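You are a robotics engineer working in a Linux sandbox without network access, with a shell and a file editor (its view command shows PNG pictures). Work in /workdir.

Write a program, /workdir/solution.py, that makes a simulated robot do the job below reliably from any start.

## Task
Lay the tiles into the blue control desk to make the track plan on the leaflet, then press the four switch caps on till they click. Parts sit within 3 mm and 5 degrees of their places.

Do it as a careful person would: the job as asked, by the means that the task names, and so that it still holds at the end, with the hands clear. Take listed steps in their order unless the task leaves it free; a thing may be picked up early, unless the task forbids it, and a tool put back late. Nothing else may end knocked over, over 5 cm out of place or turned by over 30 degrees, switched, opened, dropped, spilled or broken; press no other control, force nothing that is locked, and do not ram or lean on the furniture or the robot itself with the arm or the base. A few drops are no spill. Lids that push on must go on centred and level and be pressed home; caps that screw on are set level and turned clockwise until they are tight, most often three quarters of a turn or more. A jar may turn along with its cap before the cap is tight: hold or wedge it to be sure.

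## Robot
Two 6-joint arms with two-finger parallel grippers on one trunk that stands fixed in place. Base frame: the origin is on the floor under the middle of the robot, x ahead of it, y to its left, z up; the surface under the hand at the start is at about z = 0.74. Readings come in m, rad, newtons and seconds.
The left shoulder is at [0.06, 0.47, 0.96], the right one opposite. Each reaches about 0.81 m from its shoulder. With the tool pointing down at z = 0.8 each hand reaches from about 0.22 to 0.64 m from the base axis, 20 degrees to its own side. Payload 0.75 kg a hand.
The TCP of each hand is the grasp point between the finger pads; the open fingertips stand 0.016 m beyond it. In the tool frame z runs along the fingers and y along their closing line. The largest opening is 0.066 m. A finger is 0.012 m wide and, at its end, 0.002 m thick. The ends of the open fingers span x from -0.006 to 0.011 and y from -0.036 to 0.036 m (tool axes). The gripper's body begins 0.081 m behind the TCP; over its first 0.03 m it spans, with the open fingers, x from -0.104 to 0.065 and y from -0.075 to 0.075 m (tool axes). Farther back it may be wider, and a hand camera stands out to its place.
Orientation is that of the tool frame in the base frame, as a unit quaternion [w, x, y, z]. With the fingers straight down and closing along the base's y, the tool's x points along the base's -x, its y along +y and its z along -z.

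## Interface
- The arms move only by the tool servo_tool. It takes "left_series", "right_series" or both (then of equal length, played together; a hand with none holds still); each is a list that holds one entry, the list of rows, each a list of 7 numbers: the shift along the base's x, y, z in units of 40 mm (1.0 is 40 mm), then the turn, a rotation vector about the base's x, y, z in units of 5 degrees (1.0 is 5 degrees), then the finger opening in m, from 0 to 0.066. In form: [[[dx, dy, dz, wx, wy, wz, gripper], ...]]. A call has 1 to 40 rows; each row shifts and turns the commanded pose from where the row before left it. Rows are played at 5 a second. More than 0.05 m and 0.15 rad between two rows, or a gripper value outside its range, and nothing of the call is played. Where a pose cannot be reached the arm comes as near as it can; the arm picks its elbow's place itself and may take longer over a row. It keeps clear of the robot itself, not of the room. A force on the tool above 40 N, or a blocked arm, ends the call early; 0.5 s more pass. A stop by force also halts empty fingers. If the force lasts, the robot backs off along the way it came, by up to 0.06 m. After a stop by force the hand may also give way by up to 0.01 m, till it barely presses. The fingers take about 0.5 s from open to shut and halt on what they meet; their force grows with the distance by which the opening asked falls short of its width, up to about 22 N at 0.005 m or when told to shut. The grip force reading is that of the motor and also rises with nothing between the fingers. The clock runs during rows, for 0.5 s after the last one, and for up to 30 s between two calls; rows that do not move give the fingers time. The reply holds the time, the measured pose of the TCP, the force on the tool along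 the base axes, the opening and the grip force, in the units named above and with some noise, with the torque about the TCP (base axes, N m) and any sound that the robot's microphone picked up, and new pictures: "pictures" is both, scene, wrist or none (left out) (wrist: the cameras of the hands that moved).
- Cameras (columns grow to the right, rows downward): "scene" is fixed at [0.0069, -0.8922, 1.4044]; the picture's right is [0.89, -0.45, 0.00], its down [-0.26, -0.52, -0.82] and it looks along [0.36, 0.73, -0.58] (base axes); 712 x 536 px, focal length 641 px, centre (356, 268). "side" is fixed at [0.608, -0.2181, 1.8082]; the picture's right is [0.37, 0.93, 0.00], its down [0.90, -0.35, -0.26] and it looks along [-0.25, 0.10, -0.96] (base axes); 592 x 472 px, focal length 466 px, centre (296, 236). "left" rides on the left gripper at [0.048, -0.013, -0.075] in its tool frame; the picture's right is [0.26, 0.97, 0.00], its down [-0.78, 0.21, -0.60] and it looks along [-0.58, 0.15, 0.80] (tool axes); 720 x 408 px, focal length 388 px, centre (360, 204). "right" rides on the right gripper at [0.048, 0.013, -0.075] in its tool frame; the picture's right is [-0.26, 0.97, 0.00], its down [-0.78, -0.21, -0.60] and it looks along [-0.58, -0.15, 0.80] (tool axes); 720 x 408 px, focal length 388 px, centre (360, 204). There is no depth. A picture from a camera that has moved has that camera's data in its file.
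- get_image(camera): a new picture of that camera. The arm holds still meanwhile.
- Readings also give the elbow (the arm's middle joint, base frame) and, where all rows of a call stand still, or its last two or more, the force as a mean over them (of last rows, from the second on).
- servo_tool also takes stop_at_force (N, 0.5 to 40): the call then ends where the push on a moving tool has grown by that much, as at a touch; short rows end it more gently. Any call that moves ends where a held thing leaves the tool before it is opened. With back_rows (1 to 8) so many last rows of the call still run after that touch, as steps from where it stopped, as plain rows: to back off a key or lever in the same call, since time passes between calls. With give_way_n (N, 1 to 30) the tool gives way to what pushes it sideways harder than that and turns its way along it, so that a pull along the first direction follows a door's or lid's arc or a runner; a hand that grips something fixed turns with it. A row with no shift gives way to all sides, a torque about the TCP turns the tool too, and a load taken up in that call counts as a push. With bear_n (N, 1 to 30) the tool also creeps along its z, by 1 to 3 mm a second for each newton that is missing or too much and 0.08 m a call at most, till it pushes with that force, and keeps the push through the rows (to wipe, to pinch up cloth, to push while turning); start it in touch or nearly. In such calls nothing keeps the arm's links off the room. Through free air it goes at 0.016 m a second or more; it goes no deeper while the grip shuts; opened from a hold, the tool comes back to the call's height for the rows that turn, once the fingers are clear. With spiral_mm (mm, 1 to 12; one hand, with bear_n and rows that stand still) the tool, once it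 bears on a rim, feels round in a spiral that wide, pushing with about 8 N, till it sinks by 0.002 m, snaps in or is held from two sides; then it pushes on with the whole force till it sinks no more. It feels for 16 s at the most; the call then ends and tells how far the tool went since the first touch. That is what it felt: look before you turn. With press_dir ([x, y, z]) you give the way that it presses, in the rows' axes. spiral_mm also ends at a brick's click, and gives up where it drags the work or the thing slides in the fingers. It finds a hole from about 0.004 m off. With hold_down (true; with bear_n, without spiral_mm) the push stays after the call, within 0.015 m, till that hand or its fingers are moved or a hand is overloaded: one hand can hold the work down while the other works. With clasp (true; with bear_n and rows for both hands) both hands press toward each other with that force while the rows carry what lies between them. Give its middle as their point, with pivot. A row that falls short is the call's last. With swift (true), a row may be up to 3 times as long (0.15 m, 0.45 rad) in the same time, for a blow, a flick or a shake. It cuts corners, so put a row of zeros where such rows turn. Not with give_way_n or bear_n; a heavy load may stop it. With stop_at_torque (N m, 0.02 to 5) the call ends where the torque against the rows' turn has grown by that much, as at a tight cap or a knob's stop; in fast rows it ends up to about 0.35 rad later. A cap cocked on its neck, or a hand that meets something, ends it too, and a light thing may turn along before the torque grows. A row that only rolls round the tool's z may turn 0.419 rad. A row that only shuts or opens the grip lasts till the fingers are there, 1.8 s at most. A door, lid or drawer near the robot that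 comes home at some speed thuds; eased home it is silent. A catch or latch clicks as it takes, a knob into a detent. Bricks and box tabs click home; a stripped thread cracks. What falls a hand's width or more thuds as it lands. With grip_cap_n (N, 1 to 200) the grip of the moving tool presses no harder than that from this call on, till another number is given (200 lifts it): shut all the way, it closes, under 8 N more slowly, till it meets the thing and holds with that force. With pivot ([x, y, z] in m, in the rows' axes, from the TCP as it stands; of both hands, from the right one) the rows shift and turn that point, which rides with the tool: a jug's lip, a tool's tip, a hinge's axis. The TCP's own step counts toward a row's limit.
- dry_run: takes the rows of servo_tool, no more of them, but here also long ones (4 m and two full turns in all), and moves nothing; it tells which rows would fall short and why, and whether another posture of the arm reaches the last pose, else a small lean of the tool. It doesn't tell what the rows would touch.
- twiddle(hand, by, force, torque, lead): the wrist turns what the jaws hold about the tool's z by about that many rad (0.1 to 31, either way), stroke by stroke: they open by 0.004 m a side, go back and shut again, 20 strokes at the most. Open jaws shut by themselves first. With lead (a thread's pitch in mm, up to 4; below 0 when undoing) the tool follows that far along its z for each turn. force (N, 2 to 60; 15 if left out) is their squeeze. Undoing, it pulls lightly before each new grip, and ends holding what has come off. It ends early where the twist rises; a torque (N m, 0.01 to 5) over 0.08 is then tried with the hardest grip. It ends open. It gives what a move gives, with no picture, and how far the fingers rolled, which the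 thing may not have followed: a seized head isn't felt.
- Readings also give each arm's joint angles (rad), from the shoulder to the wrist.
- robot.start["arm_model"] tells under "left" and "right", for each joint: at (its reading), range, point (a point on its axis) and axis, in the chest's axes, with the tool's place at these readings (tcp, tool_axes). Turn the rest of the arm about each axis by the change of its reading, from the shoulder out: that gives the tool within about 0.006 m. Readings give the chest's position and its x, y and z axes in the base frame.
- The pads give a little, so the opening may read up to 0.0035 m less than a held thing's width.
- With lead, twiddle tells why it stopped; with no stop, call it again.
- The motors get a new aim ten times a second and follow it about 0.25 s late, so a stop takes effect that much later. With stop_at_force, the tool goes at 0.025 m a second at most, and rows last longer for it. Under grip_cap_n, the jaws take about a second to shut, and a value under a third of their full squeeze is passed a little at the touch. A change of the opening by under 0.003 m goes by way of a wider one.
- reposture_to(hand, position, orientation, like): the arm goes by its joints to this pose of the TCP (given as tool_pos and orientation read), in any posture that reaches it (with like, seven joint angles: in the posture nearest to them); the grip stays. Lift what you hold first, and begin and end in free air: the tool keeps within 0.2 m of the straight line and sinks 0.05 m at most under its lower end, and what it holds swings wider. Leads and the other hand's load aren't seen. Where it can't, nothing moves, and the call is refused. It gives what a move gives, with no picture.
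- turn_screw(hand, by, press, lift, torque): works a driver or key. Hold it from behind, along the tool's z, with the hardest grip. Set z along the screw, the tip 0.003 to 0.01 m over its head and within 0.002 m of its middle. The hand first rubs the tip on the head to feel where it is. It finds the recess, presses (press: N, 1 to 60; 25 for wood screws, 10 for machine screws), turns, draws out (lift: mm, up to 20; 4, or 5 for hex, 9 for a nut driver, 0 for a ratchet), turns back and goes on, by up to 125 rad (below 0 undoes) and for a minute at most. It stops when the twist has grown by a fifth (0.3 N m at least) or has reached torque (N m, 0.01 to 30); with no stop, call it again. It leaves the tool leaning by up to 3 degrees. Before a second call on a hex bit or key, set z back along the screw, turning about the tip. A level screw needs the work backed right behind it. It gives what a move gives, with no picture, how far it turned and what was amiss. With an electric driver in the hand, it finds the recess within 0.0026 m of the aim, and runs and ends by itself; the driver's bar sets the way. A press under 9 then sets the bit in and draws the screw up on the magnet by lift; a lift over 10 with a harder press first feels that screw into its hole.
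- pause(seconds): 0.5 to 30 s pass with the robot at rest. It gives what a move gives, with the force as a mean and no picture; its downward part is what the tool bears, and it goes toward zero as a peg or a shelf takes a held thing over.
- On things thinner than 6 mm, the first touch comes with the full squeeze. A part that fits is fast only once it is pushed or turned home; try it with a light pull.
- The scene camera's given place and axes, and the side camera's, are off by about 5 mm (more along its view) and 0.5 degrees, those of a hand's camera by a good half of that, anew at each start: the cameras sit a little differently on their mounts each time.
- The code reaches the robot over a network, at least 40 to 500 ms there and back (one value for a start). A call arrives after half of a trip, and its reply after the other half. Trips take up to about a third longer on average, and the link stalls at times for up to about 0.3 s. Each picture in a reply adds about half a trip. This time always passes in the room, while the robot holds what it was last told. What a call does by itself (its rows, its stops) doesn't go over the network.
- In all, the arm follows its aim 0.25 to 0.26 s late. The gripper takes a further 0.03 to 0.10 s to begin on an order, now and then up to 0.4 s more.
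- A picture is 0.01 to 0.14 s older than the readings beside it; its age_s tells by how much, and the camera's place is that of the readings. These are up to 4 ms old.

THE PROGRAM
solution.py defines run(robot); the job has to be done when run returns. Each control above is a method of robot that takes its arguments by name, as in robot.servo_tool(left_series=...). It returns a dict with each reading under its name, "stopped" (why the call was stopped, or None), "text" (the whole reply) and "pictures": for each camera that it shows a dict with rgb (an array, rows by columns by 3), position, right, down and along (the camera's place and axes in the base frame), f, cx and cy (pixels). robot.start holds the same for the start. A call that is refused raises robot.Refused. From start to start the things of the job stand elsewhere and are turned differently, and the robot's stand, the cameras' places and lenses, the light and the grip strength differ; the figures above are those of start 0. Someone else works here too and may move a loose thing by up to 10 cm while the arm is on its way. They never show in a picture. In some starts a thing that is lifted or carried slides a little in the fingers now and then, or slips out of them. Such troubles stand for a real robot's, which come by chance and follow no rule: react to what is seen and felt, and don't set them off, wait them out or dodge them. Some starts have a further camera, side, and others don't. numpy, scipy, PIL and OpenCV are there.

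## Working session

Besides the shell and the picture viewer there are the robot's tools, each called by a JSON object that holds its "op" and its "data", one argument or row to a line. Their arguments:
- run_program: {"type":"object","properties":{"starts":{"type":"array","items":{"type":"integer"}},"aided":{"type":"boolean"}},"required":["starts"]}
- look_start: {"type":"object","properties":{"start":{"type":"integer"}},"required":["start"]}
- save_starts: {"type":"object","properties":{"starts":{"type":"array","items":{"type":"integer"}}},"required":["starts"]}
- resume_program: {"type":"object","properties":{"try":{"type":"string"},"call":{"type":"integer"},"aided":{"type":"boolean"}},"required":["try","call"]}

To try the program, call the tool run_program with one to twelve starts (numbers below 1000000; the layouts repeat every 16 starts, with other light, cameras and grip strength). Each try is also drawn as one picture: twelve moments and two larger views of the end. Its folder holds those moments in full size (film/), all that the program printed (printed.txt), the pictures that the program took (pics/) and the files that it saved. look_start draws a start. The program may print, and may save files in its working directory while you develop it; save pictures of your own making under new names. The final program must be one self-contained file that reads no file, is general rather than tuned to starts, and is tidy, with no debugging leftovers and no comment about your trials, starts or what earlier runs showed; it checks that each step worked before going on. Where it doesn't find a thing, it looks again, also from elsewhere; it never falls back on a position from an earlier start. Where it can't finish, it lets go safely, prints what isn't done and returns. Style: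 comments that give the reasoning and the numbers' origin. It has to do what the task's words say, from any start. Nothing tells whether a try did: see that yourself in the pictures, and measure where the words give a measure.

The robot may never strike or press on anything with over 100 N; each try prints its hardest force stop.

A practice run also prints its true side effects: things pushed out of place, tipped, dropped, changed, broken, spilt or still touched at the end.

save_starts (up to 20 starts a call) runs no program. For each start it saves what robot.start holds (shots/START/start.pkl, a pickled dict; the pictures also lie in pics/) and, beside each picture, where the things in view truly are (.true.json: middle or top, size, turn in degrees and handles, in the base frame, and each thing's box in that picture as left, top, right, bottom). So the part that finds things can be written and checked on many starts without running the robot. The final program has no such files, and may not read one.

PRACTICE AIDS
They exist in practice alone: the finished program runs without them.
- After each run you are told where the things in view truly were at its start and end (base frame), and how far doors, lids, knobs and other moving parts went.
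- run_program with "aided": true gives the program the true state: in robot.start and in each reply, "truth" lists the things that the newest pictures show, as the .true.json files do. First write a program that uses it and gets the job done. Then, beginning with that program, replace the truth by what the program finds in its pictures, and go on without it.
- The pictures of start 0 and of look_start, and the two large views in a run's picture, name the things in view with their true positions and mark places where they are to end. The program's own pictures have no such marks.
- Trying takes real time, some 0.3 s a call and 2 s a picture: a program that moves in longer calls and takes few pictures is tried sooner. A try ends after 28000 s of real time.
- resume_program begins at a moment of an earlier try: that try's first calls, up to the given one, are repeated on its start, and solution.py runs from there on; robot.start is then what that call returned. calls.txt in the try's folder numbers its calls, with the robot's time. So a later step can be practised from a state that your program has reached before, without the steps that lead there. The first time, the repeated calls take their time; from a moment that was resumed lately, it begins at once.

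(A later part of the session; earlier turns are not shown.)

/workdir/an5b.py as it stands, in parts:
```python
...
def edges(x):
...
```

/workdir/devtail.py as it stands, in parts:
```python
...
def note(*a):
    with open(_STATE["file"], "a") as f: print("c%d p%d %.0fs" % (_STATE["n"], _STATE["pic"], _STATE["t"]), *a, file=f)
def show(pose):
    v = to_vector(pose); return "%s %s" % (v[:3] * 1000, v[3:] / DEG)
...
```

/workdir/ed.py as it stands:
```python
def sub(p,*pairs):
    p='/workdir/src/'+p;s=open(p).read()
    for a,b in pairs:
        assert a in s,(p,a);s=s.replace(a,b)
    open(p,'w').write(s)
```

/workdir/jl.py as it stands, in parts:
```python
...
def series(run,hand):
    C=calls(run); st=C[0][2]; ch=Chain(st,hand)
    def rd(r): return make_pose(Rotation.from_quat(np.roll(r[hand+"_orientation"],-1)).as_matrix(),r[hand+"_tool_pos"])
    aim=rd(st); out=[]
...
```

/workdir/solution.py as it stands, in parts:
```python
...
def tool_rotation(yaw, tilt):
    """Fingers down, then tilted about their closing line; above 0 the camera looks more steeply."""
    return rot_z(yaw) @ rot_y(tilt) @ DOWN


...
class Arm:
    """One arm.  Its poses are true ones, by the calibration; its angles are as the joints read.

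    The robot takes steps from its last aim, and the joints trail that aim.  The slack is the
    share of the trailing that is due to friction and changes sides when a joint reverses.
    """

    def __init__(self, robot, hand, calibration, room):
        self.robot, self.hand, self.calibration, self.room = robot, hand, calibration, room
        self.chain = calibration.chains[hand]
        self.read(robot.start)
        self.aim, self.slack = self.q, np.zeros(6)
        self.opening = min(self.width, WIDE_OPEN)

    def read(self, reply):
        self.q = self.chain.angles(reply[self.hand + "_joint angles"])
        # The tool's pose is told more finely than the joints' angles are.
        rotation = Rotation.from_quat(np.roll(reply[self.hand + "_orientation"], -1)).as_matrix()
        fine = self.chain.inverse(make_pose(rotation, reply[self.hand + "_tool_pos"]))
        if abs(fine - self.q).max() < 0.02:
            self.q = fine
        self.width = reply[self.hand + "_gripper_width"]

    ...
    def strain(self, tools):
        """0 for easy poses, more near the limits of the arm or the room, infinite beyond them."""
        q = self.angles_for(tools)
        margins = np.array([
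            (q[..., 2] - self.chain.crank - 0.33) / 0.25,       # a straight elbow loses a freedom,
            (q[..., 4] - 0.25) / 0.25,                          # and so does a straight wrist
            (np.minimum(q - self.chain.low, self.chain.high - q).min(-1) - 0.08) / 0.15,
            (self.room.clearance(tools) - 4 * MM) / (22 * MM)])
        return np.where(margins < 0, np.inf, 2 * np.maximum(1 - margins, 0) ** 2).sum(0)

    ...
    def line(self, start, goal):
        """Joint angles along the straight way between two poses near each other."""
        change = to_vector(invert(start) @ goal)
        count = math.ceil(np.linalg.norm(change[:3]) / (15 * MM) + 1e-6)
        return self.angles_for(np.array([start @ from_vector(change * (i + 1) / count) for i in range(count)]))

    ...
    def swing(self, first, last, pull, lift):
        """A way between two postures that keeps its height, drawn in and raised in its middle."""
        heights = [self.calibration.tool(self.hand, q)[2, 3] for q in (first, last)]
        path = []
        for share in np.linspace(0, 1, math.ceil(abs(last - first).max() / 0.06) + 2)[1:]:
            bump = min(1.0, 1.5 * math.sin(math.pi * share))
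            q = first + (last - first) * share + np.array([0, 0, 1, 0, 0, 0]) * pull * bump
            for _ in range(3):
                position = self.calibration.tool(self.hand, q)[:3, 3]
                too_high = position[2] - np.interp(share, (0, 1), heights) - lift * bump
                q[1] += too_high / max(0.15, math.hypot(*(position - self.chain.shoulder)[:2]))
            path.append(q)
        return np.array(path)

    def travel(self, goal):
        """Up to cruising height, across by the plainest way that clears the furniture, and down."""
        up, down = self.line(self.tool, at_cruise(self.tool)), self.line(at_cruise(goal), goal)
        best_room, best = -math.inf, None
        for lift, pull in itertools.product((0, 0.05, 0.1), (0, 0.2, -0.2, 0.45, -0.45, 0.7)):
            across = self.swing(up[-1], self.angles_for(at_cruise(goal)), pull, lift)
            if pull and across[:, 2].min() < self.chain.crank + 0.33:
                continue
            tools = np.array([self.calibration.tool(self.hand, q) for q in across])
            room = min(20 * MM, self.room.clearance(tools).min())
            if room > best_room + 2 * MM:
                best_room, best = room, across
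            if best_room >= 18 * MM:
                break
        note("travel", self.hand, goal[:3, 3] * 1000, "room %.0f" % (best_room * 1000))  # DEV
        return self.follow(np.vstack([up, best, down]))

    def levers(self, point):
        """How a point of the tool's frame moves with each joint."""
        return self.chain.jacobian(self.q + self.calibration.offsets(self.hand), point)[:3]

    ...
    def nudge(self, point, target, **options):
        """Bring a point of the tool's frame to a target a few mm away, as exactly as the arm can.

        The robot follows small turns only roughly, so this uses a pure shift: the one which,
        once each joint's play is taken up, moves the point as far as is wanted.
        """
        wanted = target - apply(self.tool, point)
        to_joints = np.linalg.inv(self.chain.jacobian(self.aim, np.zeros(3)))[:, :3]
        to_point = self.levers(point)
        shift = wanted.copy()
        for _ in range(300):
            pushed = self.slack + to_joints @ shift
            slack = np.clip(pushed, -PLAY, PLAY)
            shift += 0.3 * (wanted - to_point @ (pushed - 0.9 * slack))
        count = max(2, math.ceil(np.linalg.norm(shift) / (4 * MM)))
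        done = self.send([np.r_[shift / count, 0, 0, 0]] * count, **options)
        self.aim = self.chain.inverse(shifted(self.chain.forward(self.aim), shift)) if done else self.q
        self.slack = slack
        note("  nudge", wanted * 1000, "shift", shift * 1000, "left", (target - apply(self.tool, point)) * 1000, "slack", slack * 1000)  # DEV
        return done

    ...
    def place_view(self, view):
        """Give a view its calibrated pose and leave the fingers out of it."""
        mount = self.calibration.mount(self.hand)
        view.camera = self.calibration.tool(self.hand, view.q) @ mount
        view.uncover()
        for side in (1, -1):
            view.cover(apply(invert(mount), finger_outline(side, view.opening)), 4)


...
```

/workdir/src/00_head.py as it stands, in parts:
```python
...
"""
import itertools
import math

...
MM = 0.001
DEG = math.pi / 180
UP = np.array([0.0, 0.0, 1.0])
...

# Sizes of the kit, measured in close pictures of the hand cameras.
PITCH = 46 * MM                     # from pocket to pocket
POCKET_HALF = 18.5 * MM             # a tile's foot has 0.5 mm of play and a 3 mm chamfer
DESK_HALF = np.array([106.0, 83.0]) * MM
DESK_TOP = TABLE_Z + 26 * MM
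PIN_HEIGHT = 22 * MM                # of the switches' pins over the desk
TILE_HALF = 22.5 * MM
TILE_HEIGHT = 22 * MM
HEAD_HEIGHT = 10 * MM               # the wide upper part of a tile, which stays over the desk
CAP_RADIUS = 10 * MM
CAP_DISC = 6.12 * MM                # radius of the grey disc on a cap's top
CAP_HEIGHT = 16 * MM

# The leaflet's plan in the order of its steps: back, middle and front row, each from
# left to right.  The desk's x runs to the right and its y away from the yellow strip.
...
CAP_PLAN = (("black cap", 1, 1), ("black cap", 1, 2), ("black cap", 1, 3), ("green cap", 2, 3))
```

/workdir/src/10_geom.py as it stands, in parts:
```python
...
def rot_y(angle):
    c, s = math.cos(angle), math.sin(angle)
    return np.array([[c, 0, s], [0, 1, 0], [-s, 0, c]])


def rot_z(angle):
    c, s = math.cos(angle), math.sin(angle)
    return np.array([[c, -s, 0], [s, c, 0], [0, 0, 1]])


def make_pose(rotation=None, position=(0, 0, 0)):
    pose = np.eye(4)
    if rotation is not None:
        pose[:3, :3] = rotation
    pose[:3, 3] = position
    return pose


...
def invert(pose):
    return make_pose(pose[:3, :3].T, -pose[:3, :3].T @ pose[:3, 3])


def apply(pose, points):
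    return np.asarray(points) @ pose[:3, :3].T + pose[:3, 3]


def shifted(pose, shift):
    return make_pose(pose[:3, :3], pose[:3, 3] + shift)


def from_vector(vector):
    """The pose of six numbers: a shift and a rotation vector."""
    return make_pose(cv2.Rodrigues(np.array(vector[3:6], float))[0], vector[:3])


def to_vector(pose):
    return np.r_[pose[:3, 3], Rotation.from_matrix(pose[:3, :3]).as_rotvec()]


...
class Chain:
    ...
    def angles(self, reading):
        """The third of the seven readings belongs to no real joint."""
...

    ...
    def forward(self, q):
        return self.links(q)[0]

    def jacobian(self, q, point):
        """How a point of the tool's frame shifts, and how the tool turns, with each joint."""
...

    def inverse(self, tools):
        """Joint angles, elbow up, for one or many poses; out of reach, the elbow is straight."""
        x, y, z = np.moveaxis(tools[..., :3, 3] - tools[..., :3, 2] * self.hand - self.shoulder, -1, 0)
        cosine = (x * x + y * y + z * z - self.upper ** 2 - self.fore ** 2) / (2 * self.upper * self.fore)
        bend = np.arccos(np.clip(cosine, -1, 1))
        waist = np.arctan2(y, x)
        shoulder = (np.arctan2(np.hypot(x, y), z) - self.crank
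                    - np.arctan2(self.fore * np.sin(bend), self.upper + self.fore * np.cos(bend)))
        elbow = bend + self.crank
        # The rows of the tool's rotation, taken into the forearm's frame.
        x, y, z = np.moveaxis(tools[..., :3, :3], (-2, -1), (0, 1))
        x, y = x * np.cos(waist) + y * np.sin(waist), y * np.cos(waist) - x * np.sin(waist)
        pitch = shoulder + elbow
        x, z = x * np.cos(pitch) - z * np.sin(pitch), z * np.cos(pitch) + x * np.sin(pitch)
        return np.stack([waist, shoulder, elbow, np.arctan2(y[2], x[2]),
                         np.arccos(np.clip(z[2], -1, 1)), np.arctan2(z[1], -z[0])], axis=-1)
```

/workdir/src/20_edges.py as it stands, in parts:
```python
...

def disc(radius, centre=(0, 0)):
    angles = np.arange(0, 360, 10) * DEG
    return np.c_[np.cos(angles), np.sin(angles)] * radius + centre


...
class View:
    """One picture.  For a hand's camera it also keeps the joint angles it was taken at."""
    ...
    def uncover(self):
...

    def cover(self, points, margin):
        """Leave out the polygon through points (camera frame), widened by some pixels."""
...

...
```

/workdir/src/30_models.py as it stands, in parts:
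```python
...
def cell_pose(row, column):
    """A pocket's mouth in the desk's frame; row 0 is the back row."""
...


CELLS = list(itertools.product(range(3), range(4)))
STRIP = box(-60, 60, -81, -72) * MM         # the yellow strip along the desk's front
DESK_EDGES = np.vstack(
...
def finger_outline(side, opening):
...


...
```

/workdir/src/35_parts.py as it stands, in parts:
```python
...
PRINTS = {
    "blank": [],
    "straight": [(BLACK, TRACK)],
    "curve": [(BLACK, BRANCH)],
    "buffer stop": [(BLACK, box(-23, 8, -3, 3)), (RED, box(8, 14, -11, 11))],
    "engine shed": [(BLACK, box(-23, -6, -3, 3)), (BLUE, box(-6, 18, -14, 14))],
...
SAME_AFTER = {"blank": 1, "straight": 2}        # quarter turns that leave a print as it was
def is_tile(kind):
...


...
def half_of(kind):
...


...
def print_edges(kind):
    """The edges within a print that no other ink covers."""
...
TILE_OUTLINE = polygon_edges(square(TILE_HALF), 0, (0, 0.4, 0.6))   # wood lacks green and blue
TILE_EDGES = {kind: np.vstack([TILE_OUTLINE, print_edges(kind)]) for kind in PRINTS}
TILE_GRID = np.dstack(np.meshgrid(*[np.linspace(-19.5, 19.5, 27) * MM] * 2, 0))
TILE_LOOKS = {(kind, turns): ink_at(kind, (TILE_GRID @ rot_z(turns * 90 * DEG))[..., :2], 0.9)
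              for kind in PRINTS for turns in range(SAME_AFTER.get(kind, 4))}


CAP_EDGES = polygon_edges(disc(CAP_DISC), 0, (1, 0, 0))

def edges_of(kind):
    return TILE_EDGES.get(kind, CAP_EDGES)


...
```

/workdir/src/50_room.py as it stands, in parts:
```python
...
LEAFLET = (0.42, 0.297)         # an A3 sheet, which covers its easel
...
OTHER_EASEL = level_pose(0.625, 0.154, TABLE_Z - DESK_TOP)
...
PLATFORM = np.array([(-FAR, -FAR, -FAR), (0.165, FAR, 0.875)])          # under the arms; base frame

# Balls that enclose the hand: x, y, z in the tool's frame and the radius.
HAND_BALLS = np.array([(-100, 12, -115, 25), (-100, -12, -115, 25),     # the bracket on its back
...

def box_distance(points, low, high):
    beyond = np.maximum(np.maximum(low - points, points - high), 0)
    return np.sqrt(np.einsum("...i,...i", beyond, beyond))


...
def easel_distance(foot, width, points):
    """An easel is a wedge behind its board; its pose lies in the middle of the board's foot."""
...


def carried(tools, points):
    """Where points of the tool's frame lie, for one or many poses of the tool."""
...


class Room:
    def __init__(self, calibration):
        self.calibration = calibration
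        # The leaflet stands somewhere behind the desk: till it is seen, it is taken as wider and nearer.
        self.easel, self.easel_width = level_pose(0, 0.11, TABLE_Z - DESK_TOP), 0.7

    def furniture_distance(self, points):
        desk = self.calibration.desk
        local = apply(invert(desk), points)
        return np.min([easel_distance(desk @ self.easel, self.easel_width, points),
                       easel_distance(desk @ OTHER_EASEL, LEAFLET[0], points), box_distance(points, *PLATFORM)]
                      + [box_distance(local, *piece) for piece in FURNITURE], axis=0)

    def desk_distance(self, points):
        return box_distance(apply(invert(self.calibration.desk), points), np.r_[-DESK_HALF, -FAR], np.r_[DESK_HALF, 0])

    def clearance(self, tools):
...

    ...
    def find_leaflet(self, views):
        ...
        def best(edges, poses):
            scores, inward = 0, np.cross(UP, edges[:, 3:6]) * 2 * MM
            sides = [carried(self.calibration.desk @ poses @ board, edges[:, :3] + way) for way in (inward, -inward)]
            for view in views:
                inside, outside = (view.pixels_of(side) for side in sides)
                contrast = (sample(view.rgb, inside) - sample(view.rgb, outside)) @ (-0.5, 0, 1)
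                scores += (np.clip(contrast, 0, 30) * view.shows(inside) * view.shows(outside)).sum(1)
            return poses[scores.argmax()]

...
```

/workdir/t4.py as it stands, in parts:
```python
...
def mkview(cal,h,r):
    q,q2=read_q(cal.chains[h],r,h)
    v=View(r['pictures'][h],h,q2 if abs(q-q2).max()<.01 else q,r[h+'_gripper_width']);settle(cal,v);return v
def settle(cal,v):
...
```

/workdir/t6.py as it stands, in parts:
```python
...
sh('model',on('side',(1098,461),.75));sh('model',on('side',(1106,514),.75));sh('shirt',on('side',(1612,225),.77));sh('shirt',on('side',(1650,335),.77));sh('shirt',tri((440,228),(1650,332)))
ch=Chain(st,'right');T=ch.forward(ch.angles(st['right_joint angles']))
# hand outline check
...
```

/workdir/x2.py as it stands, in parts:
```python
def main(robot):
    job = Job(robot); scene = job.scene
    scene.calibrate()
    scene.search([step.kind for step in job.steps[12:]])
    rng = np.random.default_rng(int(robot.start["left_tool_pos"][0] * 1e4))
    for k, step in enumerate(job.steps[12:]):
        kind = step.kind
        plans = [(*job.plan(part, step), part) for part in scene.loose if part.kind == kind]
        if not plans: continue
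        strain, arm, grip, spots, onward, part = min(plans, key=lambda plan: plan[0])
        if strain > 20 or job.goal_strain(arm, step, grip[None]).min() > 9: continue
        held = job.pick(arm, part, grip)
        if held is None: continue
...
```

```bash
cd /workdir && cat ed.py && cp -r src src_v1 && python3 - <<'E'
from ed import sub
sub('00_head.py',
('import itertools\n','import contextlib\nimport itertools\n'),
("# a tile's foot has 0.5 mm of play and a 3 mm chamfer","# a tile's foot has 0.5 mm of play and a 2 mm chamfer"),
("PIN_HEIGHT = 22 * MM ","PIN_HEIGHT = 20 * MM "),
("HEAD_HEIGHT = 10 * MM               # the wide upper part of a tile, which stays over the desk\n","TILE_SEAT = 10.7 * MM               # a laid tile's top over the desk; its wide head stays outside\n"),
("CAP_HEIGHT = 16 * MM\n","CAP_HEIGHT = 16 * MM\nCAP_SEAT = 27 * MM                  # a pressed cap's top over the desk\n"))
sub('35_parts.py',
("TILE_EDGES = {kind: np.vstack([TILE_OUTLINE, print_edges(kind)]) for kind in PRINTS}\n","PRINT_EDGES = {kind: print_edges(kind) for kind in PRINTS}\n"),
("    return TILE_EDGES.get(kind, CAP_EDGES)","    return np.vstack([TILE_OUTLINE, PRINT_EDGES[kind]]) if is_tile(kind) else CAP_EDGES"),
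("for turns in range(SAME_AFTER.get(kind, 4))}\n\n\nCAP_EDGES","for turns in range(SAME_AFTER.get(kind, 4))}\nCAP_EDGES"))
sub('20_edges.py',
("def disc(radius","def moved_edges(pose, edges):\n    return np.c_[apply(pose, edges[:, :3]), edges[:, 3:6] @ pose[:3, :3].T, edges[:, 6:]]\n\n\ndef disc(radius"))
sub('30_models.py',
("STRIP = box","PINS = [shifted(cell_pose(row, column), UP * PIN_HEIGHT) for _, row, column in CAP_PLAN]\nSTRIP = box"))
s=open('src/50_room.py').read()
a=s.index('# Balls that enclose'); b=s.index('def box_distance')
s=s[:a]+'''# Balls that enclose the hand, as the other hand's camera shows it: x, y, z in the tool's
# frame and the radius.
BODY_BALLS = np.array([(-94, 11, -113, 17), (-94, -11, -113, 17), (-66, 0, -124, 24),   # the plate on its back
                       (8, 63, -82, 17), (8, -63, -82, 17), (-10, 63, -82, 17), (-10, -63, -82, 17),
                       (-3, 32, -85, 30), (-3, -32, -85, 30),                           # the fingers' rail
                       (53, 13, -79, 14), (53, -13, -79, 14),                           # the camera
                       (0, 0, -150, 38), (0, 0, -200, 38),                              # motor and wrist
                       (0, 42, -48, 25), (0, -42, -48, 25)]) * MM                       # the knuckles
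HAND_BALLS = np.vstack([BODY_BALLS, np.array([(2, 35, -10, 13), (2, -35, -10, 13)]) * MM])


'''+s[b:]
open('src/50_room.py','w').write(s)
sub('50_room.py',
('''    def __init__(self, calibration):
        self.calibration = calibration
''','''    """The desk is loose; the furniture is placed by where the desk stood at first."""

    def __init__(self):
        self.desk = self.anchor = None
'''),
('''        desk = self.calibration.desk
        local = apply(invert(desk), points)
        return np.min([easel_distance(desk @ self.easel, self.easel_width, points),
                       easel_distance(desk @ OTHER_EASEL, LEAFLET[0], points), box_distance(points, *PLATFORM)]
''','''        local = apply(invert(self.anchor), points)
        return np.min([easel_distance(self.easel, self.easel_width, local),
                       easel_distance(OTHER_EASEL, LEAFLET[0], local), box_distance(points, *PLATFORM)]
'''),
("box_distance(apply(invert(self.calibration.desk), points)","box_distance(apply(invert(self.desk), points)"),
("carried(self.calibration.desk @ poses","carried(self.anchor @ poses"))
E
cat > src/60_arm.py <<'E'


# ---------------------------------------------------------------- moving an arm

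DOWN = np.diag([-1.0, 1.0, -1.0])
WIDE_OPEN = 0.066
CRUISE_Z = DESK_TOP + 82 * MM       # a carried tile then passes 25 mm over the desk's pins and caps
# Friction holds each joint till its aim is this far off, to either side: found by
# reversing the joints in small steps.
PLAY = np.array([2.5, 13, 7, 2, 2.5, 2]) / 1000
STIFFNESS = np.array([140, 140, 140, 40, 40, 40])       # N m a radian, from the force readings


class Halted(Exception):
    """A call ended before its last row."""


def tool_rotation(yaw, tilt):
    """Fingers down, then tilted about their closing line; above 0 the camera looks more steeply."""
    return rot_z(yaw) @ rot_y(tilt) @ DOWN


def at_cruise(tools):
    raised = tools.copy()
    raised[..., 2, 3] = np.maximum(raised[..., 2, 3], CRUISE_Z)
    return raised


class Arm:
    """One arm.  Its poses are true ones, by the calibration; its angles are as the joints read.

    The robot takes steps from its last aim, and the joints trail that aim by a sag, which
    changes slowly with the posture, and by a slack, which changes sides when a joint reverses.
    """

    def __init__(self, robot, hand, calibration, room):
        self.robot, self.hand, self.calibration, self.room = robot, hand, calibration, room
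        self.chain = calibration.chains[hand]
        self.read(robot.start)
        self.aim, self.sag, self.slack = self.q, np.zeros(6), np.zeros(6)
        self.opening = min(self.width, WIDE_OPEN)
        self.clicks = 0

    def read(self, reply):
        self.q = self.chain.angles(reply[self.hand + "_joint angles"])
        # The tool's pose is told more finely than the joints' angles are.
        rotation = Rotation.from_quat(np.roll(reply[self.hand + "_orientation"], -1)).as_matrix()
        fine = self.chain.inverse(make_pose(rotation, reply[self.hand + "_tool_pos"]))
        if abs(fine - self.q).max() < 0.02:
            self.q = fine
        self.width = reply[self.hand + "_gripper_width"]

    @property
    def tool(self):
        return self.calibration.tool(self.hand, self.q)

    def holds(self, kind):
        """The pads give, so the opening reads up to 3.5 mm less than the part's width."""
        return -5 * MM < self.width - 2 * half_of(kind) < 2 * MM

    def angles_for(self, tools):
        return self.chain.inverse(tools) - self.calibration.offsets(self.hand)

    def strain(self, tools):
        """0 for easy poses, more near the limits of the arm or the room, infinite beyond them."""
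        q = self.angles_for(tools)
        margins = np.array([
            (q[..., 2] - self.chain.crank - 0.33) / 0.25,       # a straight elbow loses a freedom,
            (q[..., 4] - 0.25) / 0.25,                          # and so does a straight wrist
            (np.minimum(q - self.chain.low, self.chain.high - q).min(-1) - 0.08) / 0.15,
            (self.room.clearance(tools) - 4 * MM) / (22 * MM)])
        return np.where(margins < 0, np.inf, 2 * np.maximum(1 - margins, 0) ** 2).sum(0)

    def send(self, steps, **options):
        """Play rows of shifts and turns."""
        rows = [[*(step[:3] / 0.04).tolist(), *(step[3:] / (5 * DEG)).tolist(), float(self.opening)] for step in steps]
        reply = self.robot.servo_tool(**{self.hand + "_series": [rows]}, **options)
        self.read(reply)
        self.clicks += "snap" in reply["text"]
        if reply["stopped"] or "out of reach" in reply["text"]:
            self.aim = self.q
            raise Halted(reply["stopped"] or "a pose was out of reach")
        return reply

    def steps_through(self, aims):
        poses = np.array([self.chain.forward(q) for q in aims])
        turns = poses[1:, :3, :3] @ np.swapaxes(poses[:-1, :3, :3], 1, 2)
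        return np.c_[np.diff(poses[:, :3, 3], axis=0), Rotation.from_matrix(turns).as_rotvec()]

    def play(self, aims):
        """Play one row for each of these joint aims."""
        steps = self.steps_through(np.vstack([self.aim, aims]))
        for first in range(0, len(steps), 40):
            self.send(steps[first:first + 40])
        self.aim = aims[-1]

    def follow(self, path, pace=1.0):
        """Go through a list of joint angles that ends in free air, easing in and out."""
        slacks = [self.slack]
        for change in np.diff(np.vstack([self.q, path]), axis=0):
            slacks.append(np.where(abs(change) > 0.0004, np.sign(change) * PLAY, slacks[-1]))
        aims = np.vstack([self.aim, path + self.sag + slacks[1:]])
        # A row may be 0.05 m or 0.15 rad long.
        steps = self.steps_through(aims)
        lengths = np.maximum(np.linalg.norm(steps[:, :3], axis=1) / 0.04, np.linalg.norm(steps[:, 3:], axis=1) / 0.12)
        marks = np.r_[0, np.cumsum(lengths + 1e-6)] / pace
        speeds = np.r_[0.5, np.ones(max(0, math.ceil(marks[-1] - 1))), 0.5]
        self.play(np.array([np.interp(np.cumsum(speeds) / speeds.sum() * marks[-1], marks, a) for a in aims.T]).T)
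        self.slack = slacks[-1]
        self.sag = self.aim - self.q - self.slack

    def line(self, start, goal):
        """Joint angles along the straight way between two poses near each other."""
        change = to_vector(invert(start) @ goal)
        count = math.ceil(np.linalg.norm(change[:3]) / (15 * MM) + 1e-6)
        return self.angles_for(np.array([start @ from_vector(change * (i + 1) / count) for i in range(count)]))

    def move(self, goal):
        self.follow(self.line(self.tool, goal), pace=0.4)

    def rise(self, height):
        self.move(shifted(self.tool, UP * height))

    def go_directly(self, goal):
        self.follow(np.linspace(self.q, self.angles_for(goal), 30)[1:])

    def swing(self, first, last, pull, lift):
        """A way between two postures that keeps its height, drawn in and raised in its middle."""
        heights = [self.calibration.tool(self.hand, q)[2, 3] for q in (first, last)]
        path = []
        for share in np.linspace(0, 1, math.ceil(abs(last - first).max() / 0.06) + 2)[1:]:
            bump = min(1.0, 1.5 * math.sin(math.pi * share))
            q = first + (last - first) * share + np.array([0, 0, 1, 0, 0, 0]) * pull * bump
            for _ in range(3):
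                position = self.calibration.tool(self.hand, q)[:3, 3]
                too_high = position[2] - np.interp(share, (0, 1), heights) - lift * bump
                q[1] += too_high / max(0.15, math.hypot(*(position - self.chain.shoulder)[:2]))
            path.append(q)
        return np.array(path)

    def travel(self, goal):
        """Up to cruising height, across by the plainest way that clears the furniture, and down."""
        up, down = self.line(self.tool, at_cruise(self.tool)), self.line(at_cruise(goal), goal)
        best_room, best = -math.inf, None
        for lift, pull in itertools.product((0, 0.05, 0.1), (0, 0.2, -0.2, 0.45, -0.45, 0.7)):
            across = self.swing(up[-1], self.angles_for(at_cruise(goal)), pull, lift)
            if pull and across[:, 2].min() < self.chain.crank + 0.33:
                continue
            tools = np.array([self.calibration.tool(self.hand, q) for q in across])
            room = min(20 * MM, self.room.clearance(tools).min())
            if room > best_room + 2 * MM:
                best_room, best = room, across
            if best_room >= 18 * MM:
                break
        note("travel", self.hand, goal[:3, 3] * 1000, "room %.0f" % (best_room * 1000))  # DEV
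        self.follow(np.vstack([up, best, down]))
        note("  arrived", show(invert(goal) @ self.tool))  # DEV

    def slope(self, height):
        """The shift to a place that much higher, from which the arm comes down most exactly.

        On a plumb way down the elbow would all but stand, and stick.  Coming a little from
        outside, it keeps turning one way.
        """
        return height * (UP + 0.2 * rot_z(self.q[0])[:, 0])

    def levers(self, point):
        """How a point of the tool's frame moves with each joint."""
        return self.chain.jacobian(self.q + self.calibration.offsets(self.hand), point)[:3]

    def nudge(self, point, target):
        """Bring a point of the tool's frame to a target a few mm away, as exactly as the arm can.

        The robot follows small turns only roughly, so this uses a pure shift: the one which,
        once each joint's play is taken up, moves the point as far as is wanted.
        """
        wanted = target - apply(self.tool, point)
        to_joints = np.linalg.inv(self.chain.jacobian(self.aim, np.zeros(3)))[:, :3]
        to_point = self.levers(point)
        shift = wanted.copy()
        for _ in range(300):
            pushed = self.slack + to_joints @ shift
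            slack = np.clip(pushed, -PLAY, PLAY)
            shift += 0.3 * (wanted - to_point @ (pushed - 0.9 * slack))
        count = max(2, math.ceil(np.linalg.norm(shift) / (4 * MM)))
        self.send([np.r_[shift / count, 0, 0, 0]] * count)
        self.aim, self.slack = self.chain.inverse(shifted(self.chain.forward(self.aim), shift)), slack
        note("  nudge", wanted * 1000, "shift", shift * 1000, "left", (target - apply(self.tool, point)) * 1000, "slack", slack * 1000)  # DEV

    def height_over(self, point, target):
        return (apply(self.tool, point) - target)[2]

    def lower(self, point, target, plumb, step):
        """Lower a point of the tool's frame to a target; tell how far over it the point halts.

        The way slopes but for its last stretch, which is plumb.  It ends once the tool has
        fallen about a step behind; it then bears on something with some 1.2 N for each mm.
        """
        height, lag = self.height_over(point, target), 0.0
        while height > 1.2 * MM and lag < 0.75 * step:
            drop = min(height / math.ceil(height / step), step - lag + 0.5 * MM)
            aim = height - drop
            self.nudge(point, target + UP * min(aim, plumb) + self.slope(max(aim - plumb, 0)))
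            height = self.height_over(point, target)
            lag = 0.0 if height - aim < 0.25 * drop else lag + height - aim
        return height

    def press(self, point, force):
        """Bear down harder with a point of the tool's frame, by so many newtons.

        A mere downward shift of the aim would also push outward, with two thirds of that force.
        """
        offsets = -force * self.levers(point)[2] / STIFFNESS
        self.play(self.aim + np.array([[0.5], [1]]) * offsets)

    def relax(self):
        """Stay here, but bear on nothing."""
        self.play(np.linspace(self.aim, self.q + self.sag + self.slack, 3)[1:])

    def rub(self, point, radius):
        """Circle twice and come back, with the wrist alone, so that the arm's push stays as it is."""
        shares = np.linspace(0, 1, 17)[1:, None]
        spiral = radius * (0.6 + 0.4 * shares) * np.c_[np.cos(shares * 4 * math.pi), np.sin(shares * 4 * math.pi)]
        offsets = np.zeros((len(spiral) + 1, 6))
        offsets[:-1, 3:5] = spiral @ np.linalg.inv(self.levers(point)[:2, 3:5]).T
        self.play(self.aim + offsets)

    def set_fingers(self, opening):
        self.opening = opening
        self.send([np.zeros(6)] * 2)

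    def look(self):
        reply = self.send([np.zeros(6)], pictures="wrist")
        view = View(reply["pictures"][self.hand], self.hand, self.q, self.width)
        self.place_view(view)
        return view

    def place_view(self, view):
        """Give a view its calibrated pose and leave the fingers out of it."""
        mount = self.calibration.mount(self.hand)
        view.camera = self.calibration.tool(self.hand, view.q) @ mount
        view.uncover()
        for side in (1, -1):
            view.cover(apply(invert(mount), finger_outline(side, view.opening)), 4)
E
```

```text
def sub(p,*pairs):
    p='/workdir/src/'+p;s=open(p).read()
    for a,b in pairs:
        assert a in s,(p,a);s=s.replace(a,b)
    open(p,'w').write(s)
```

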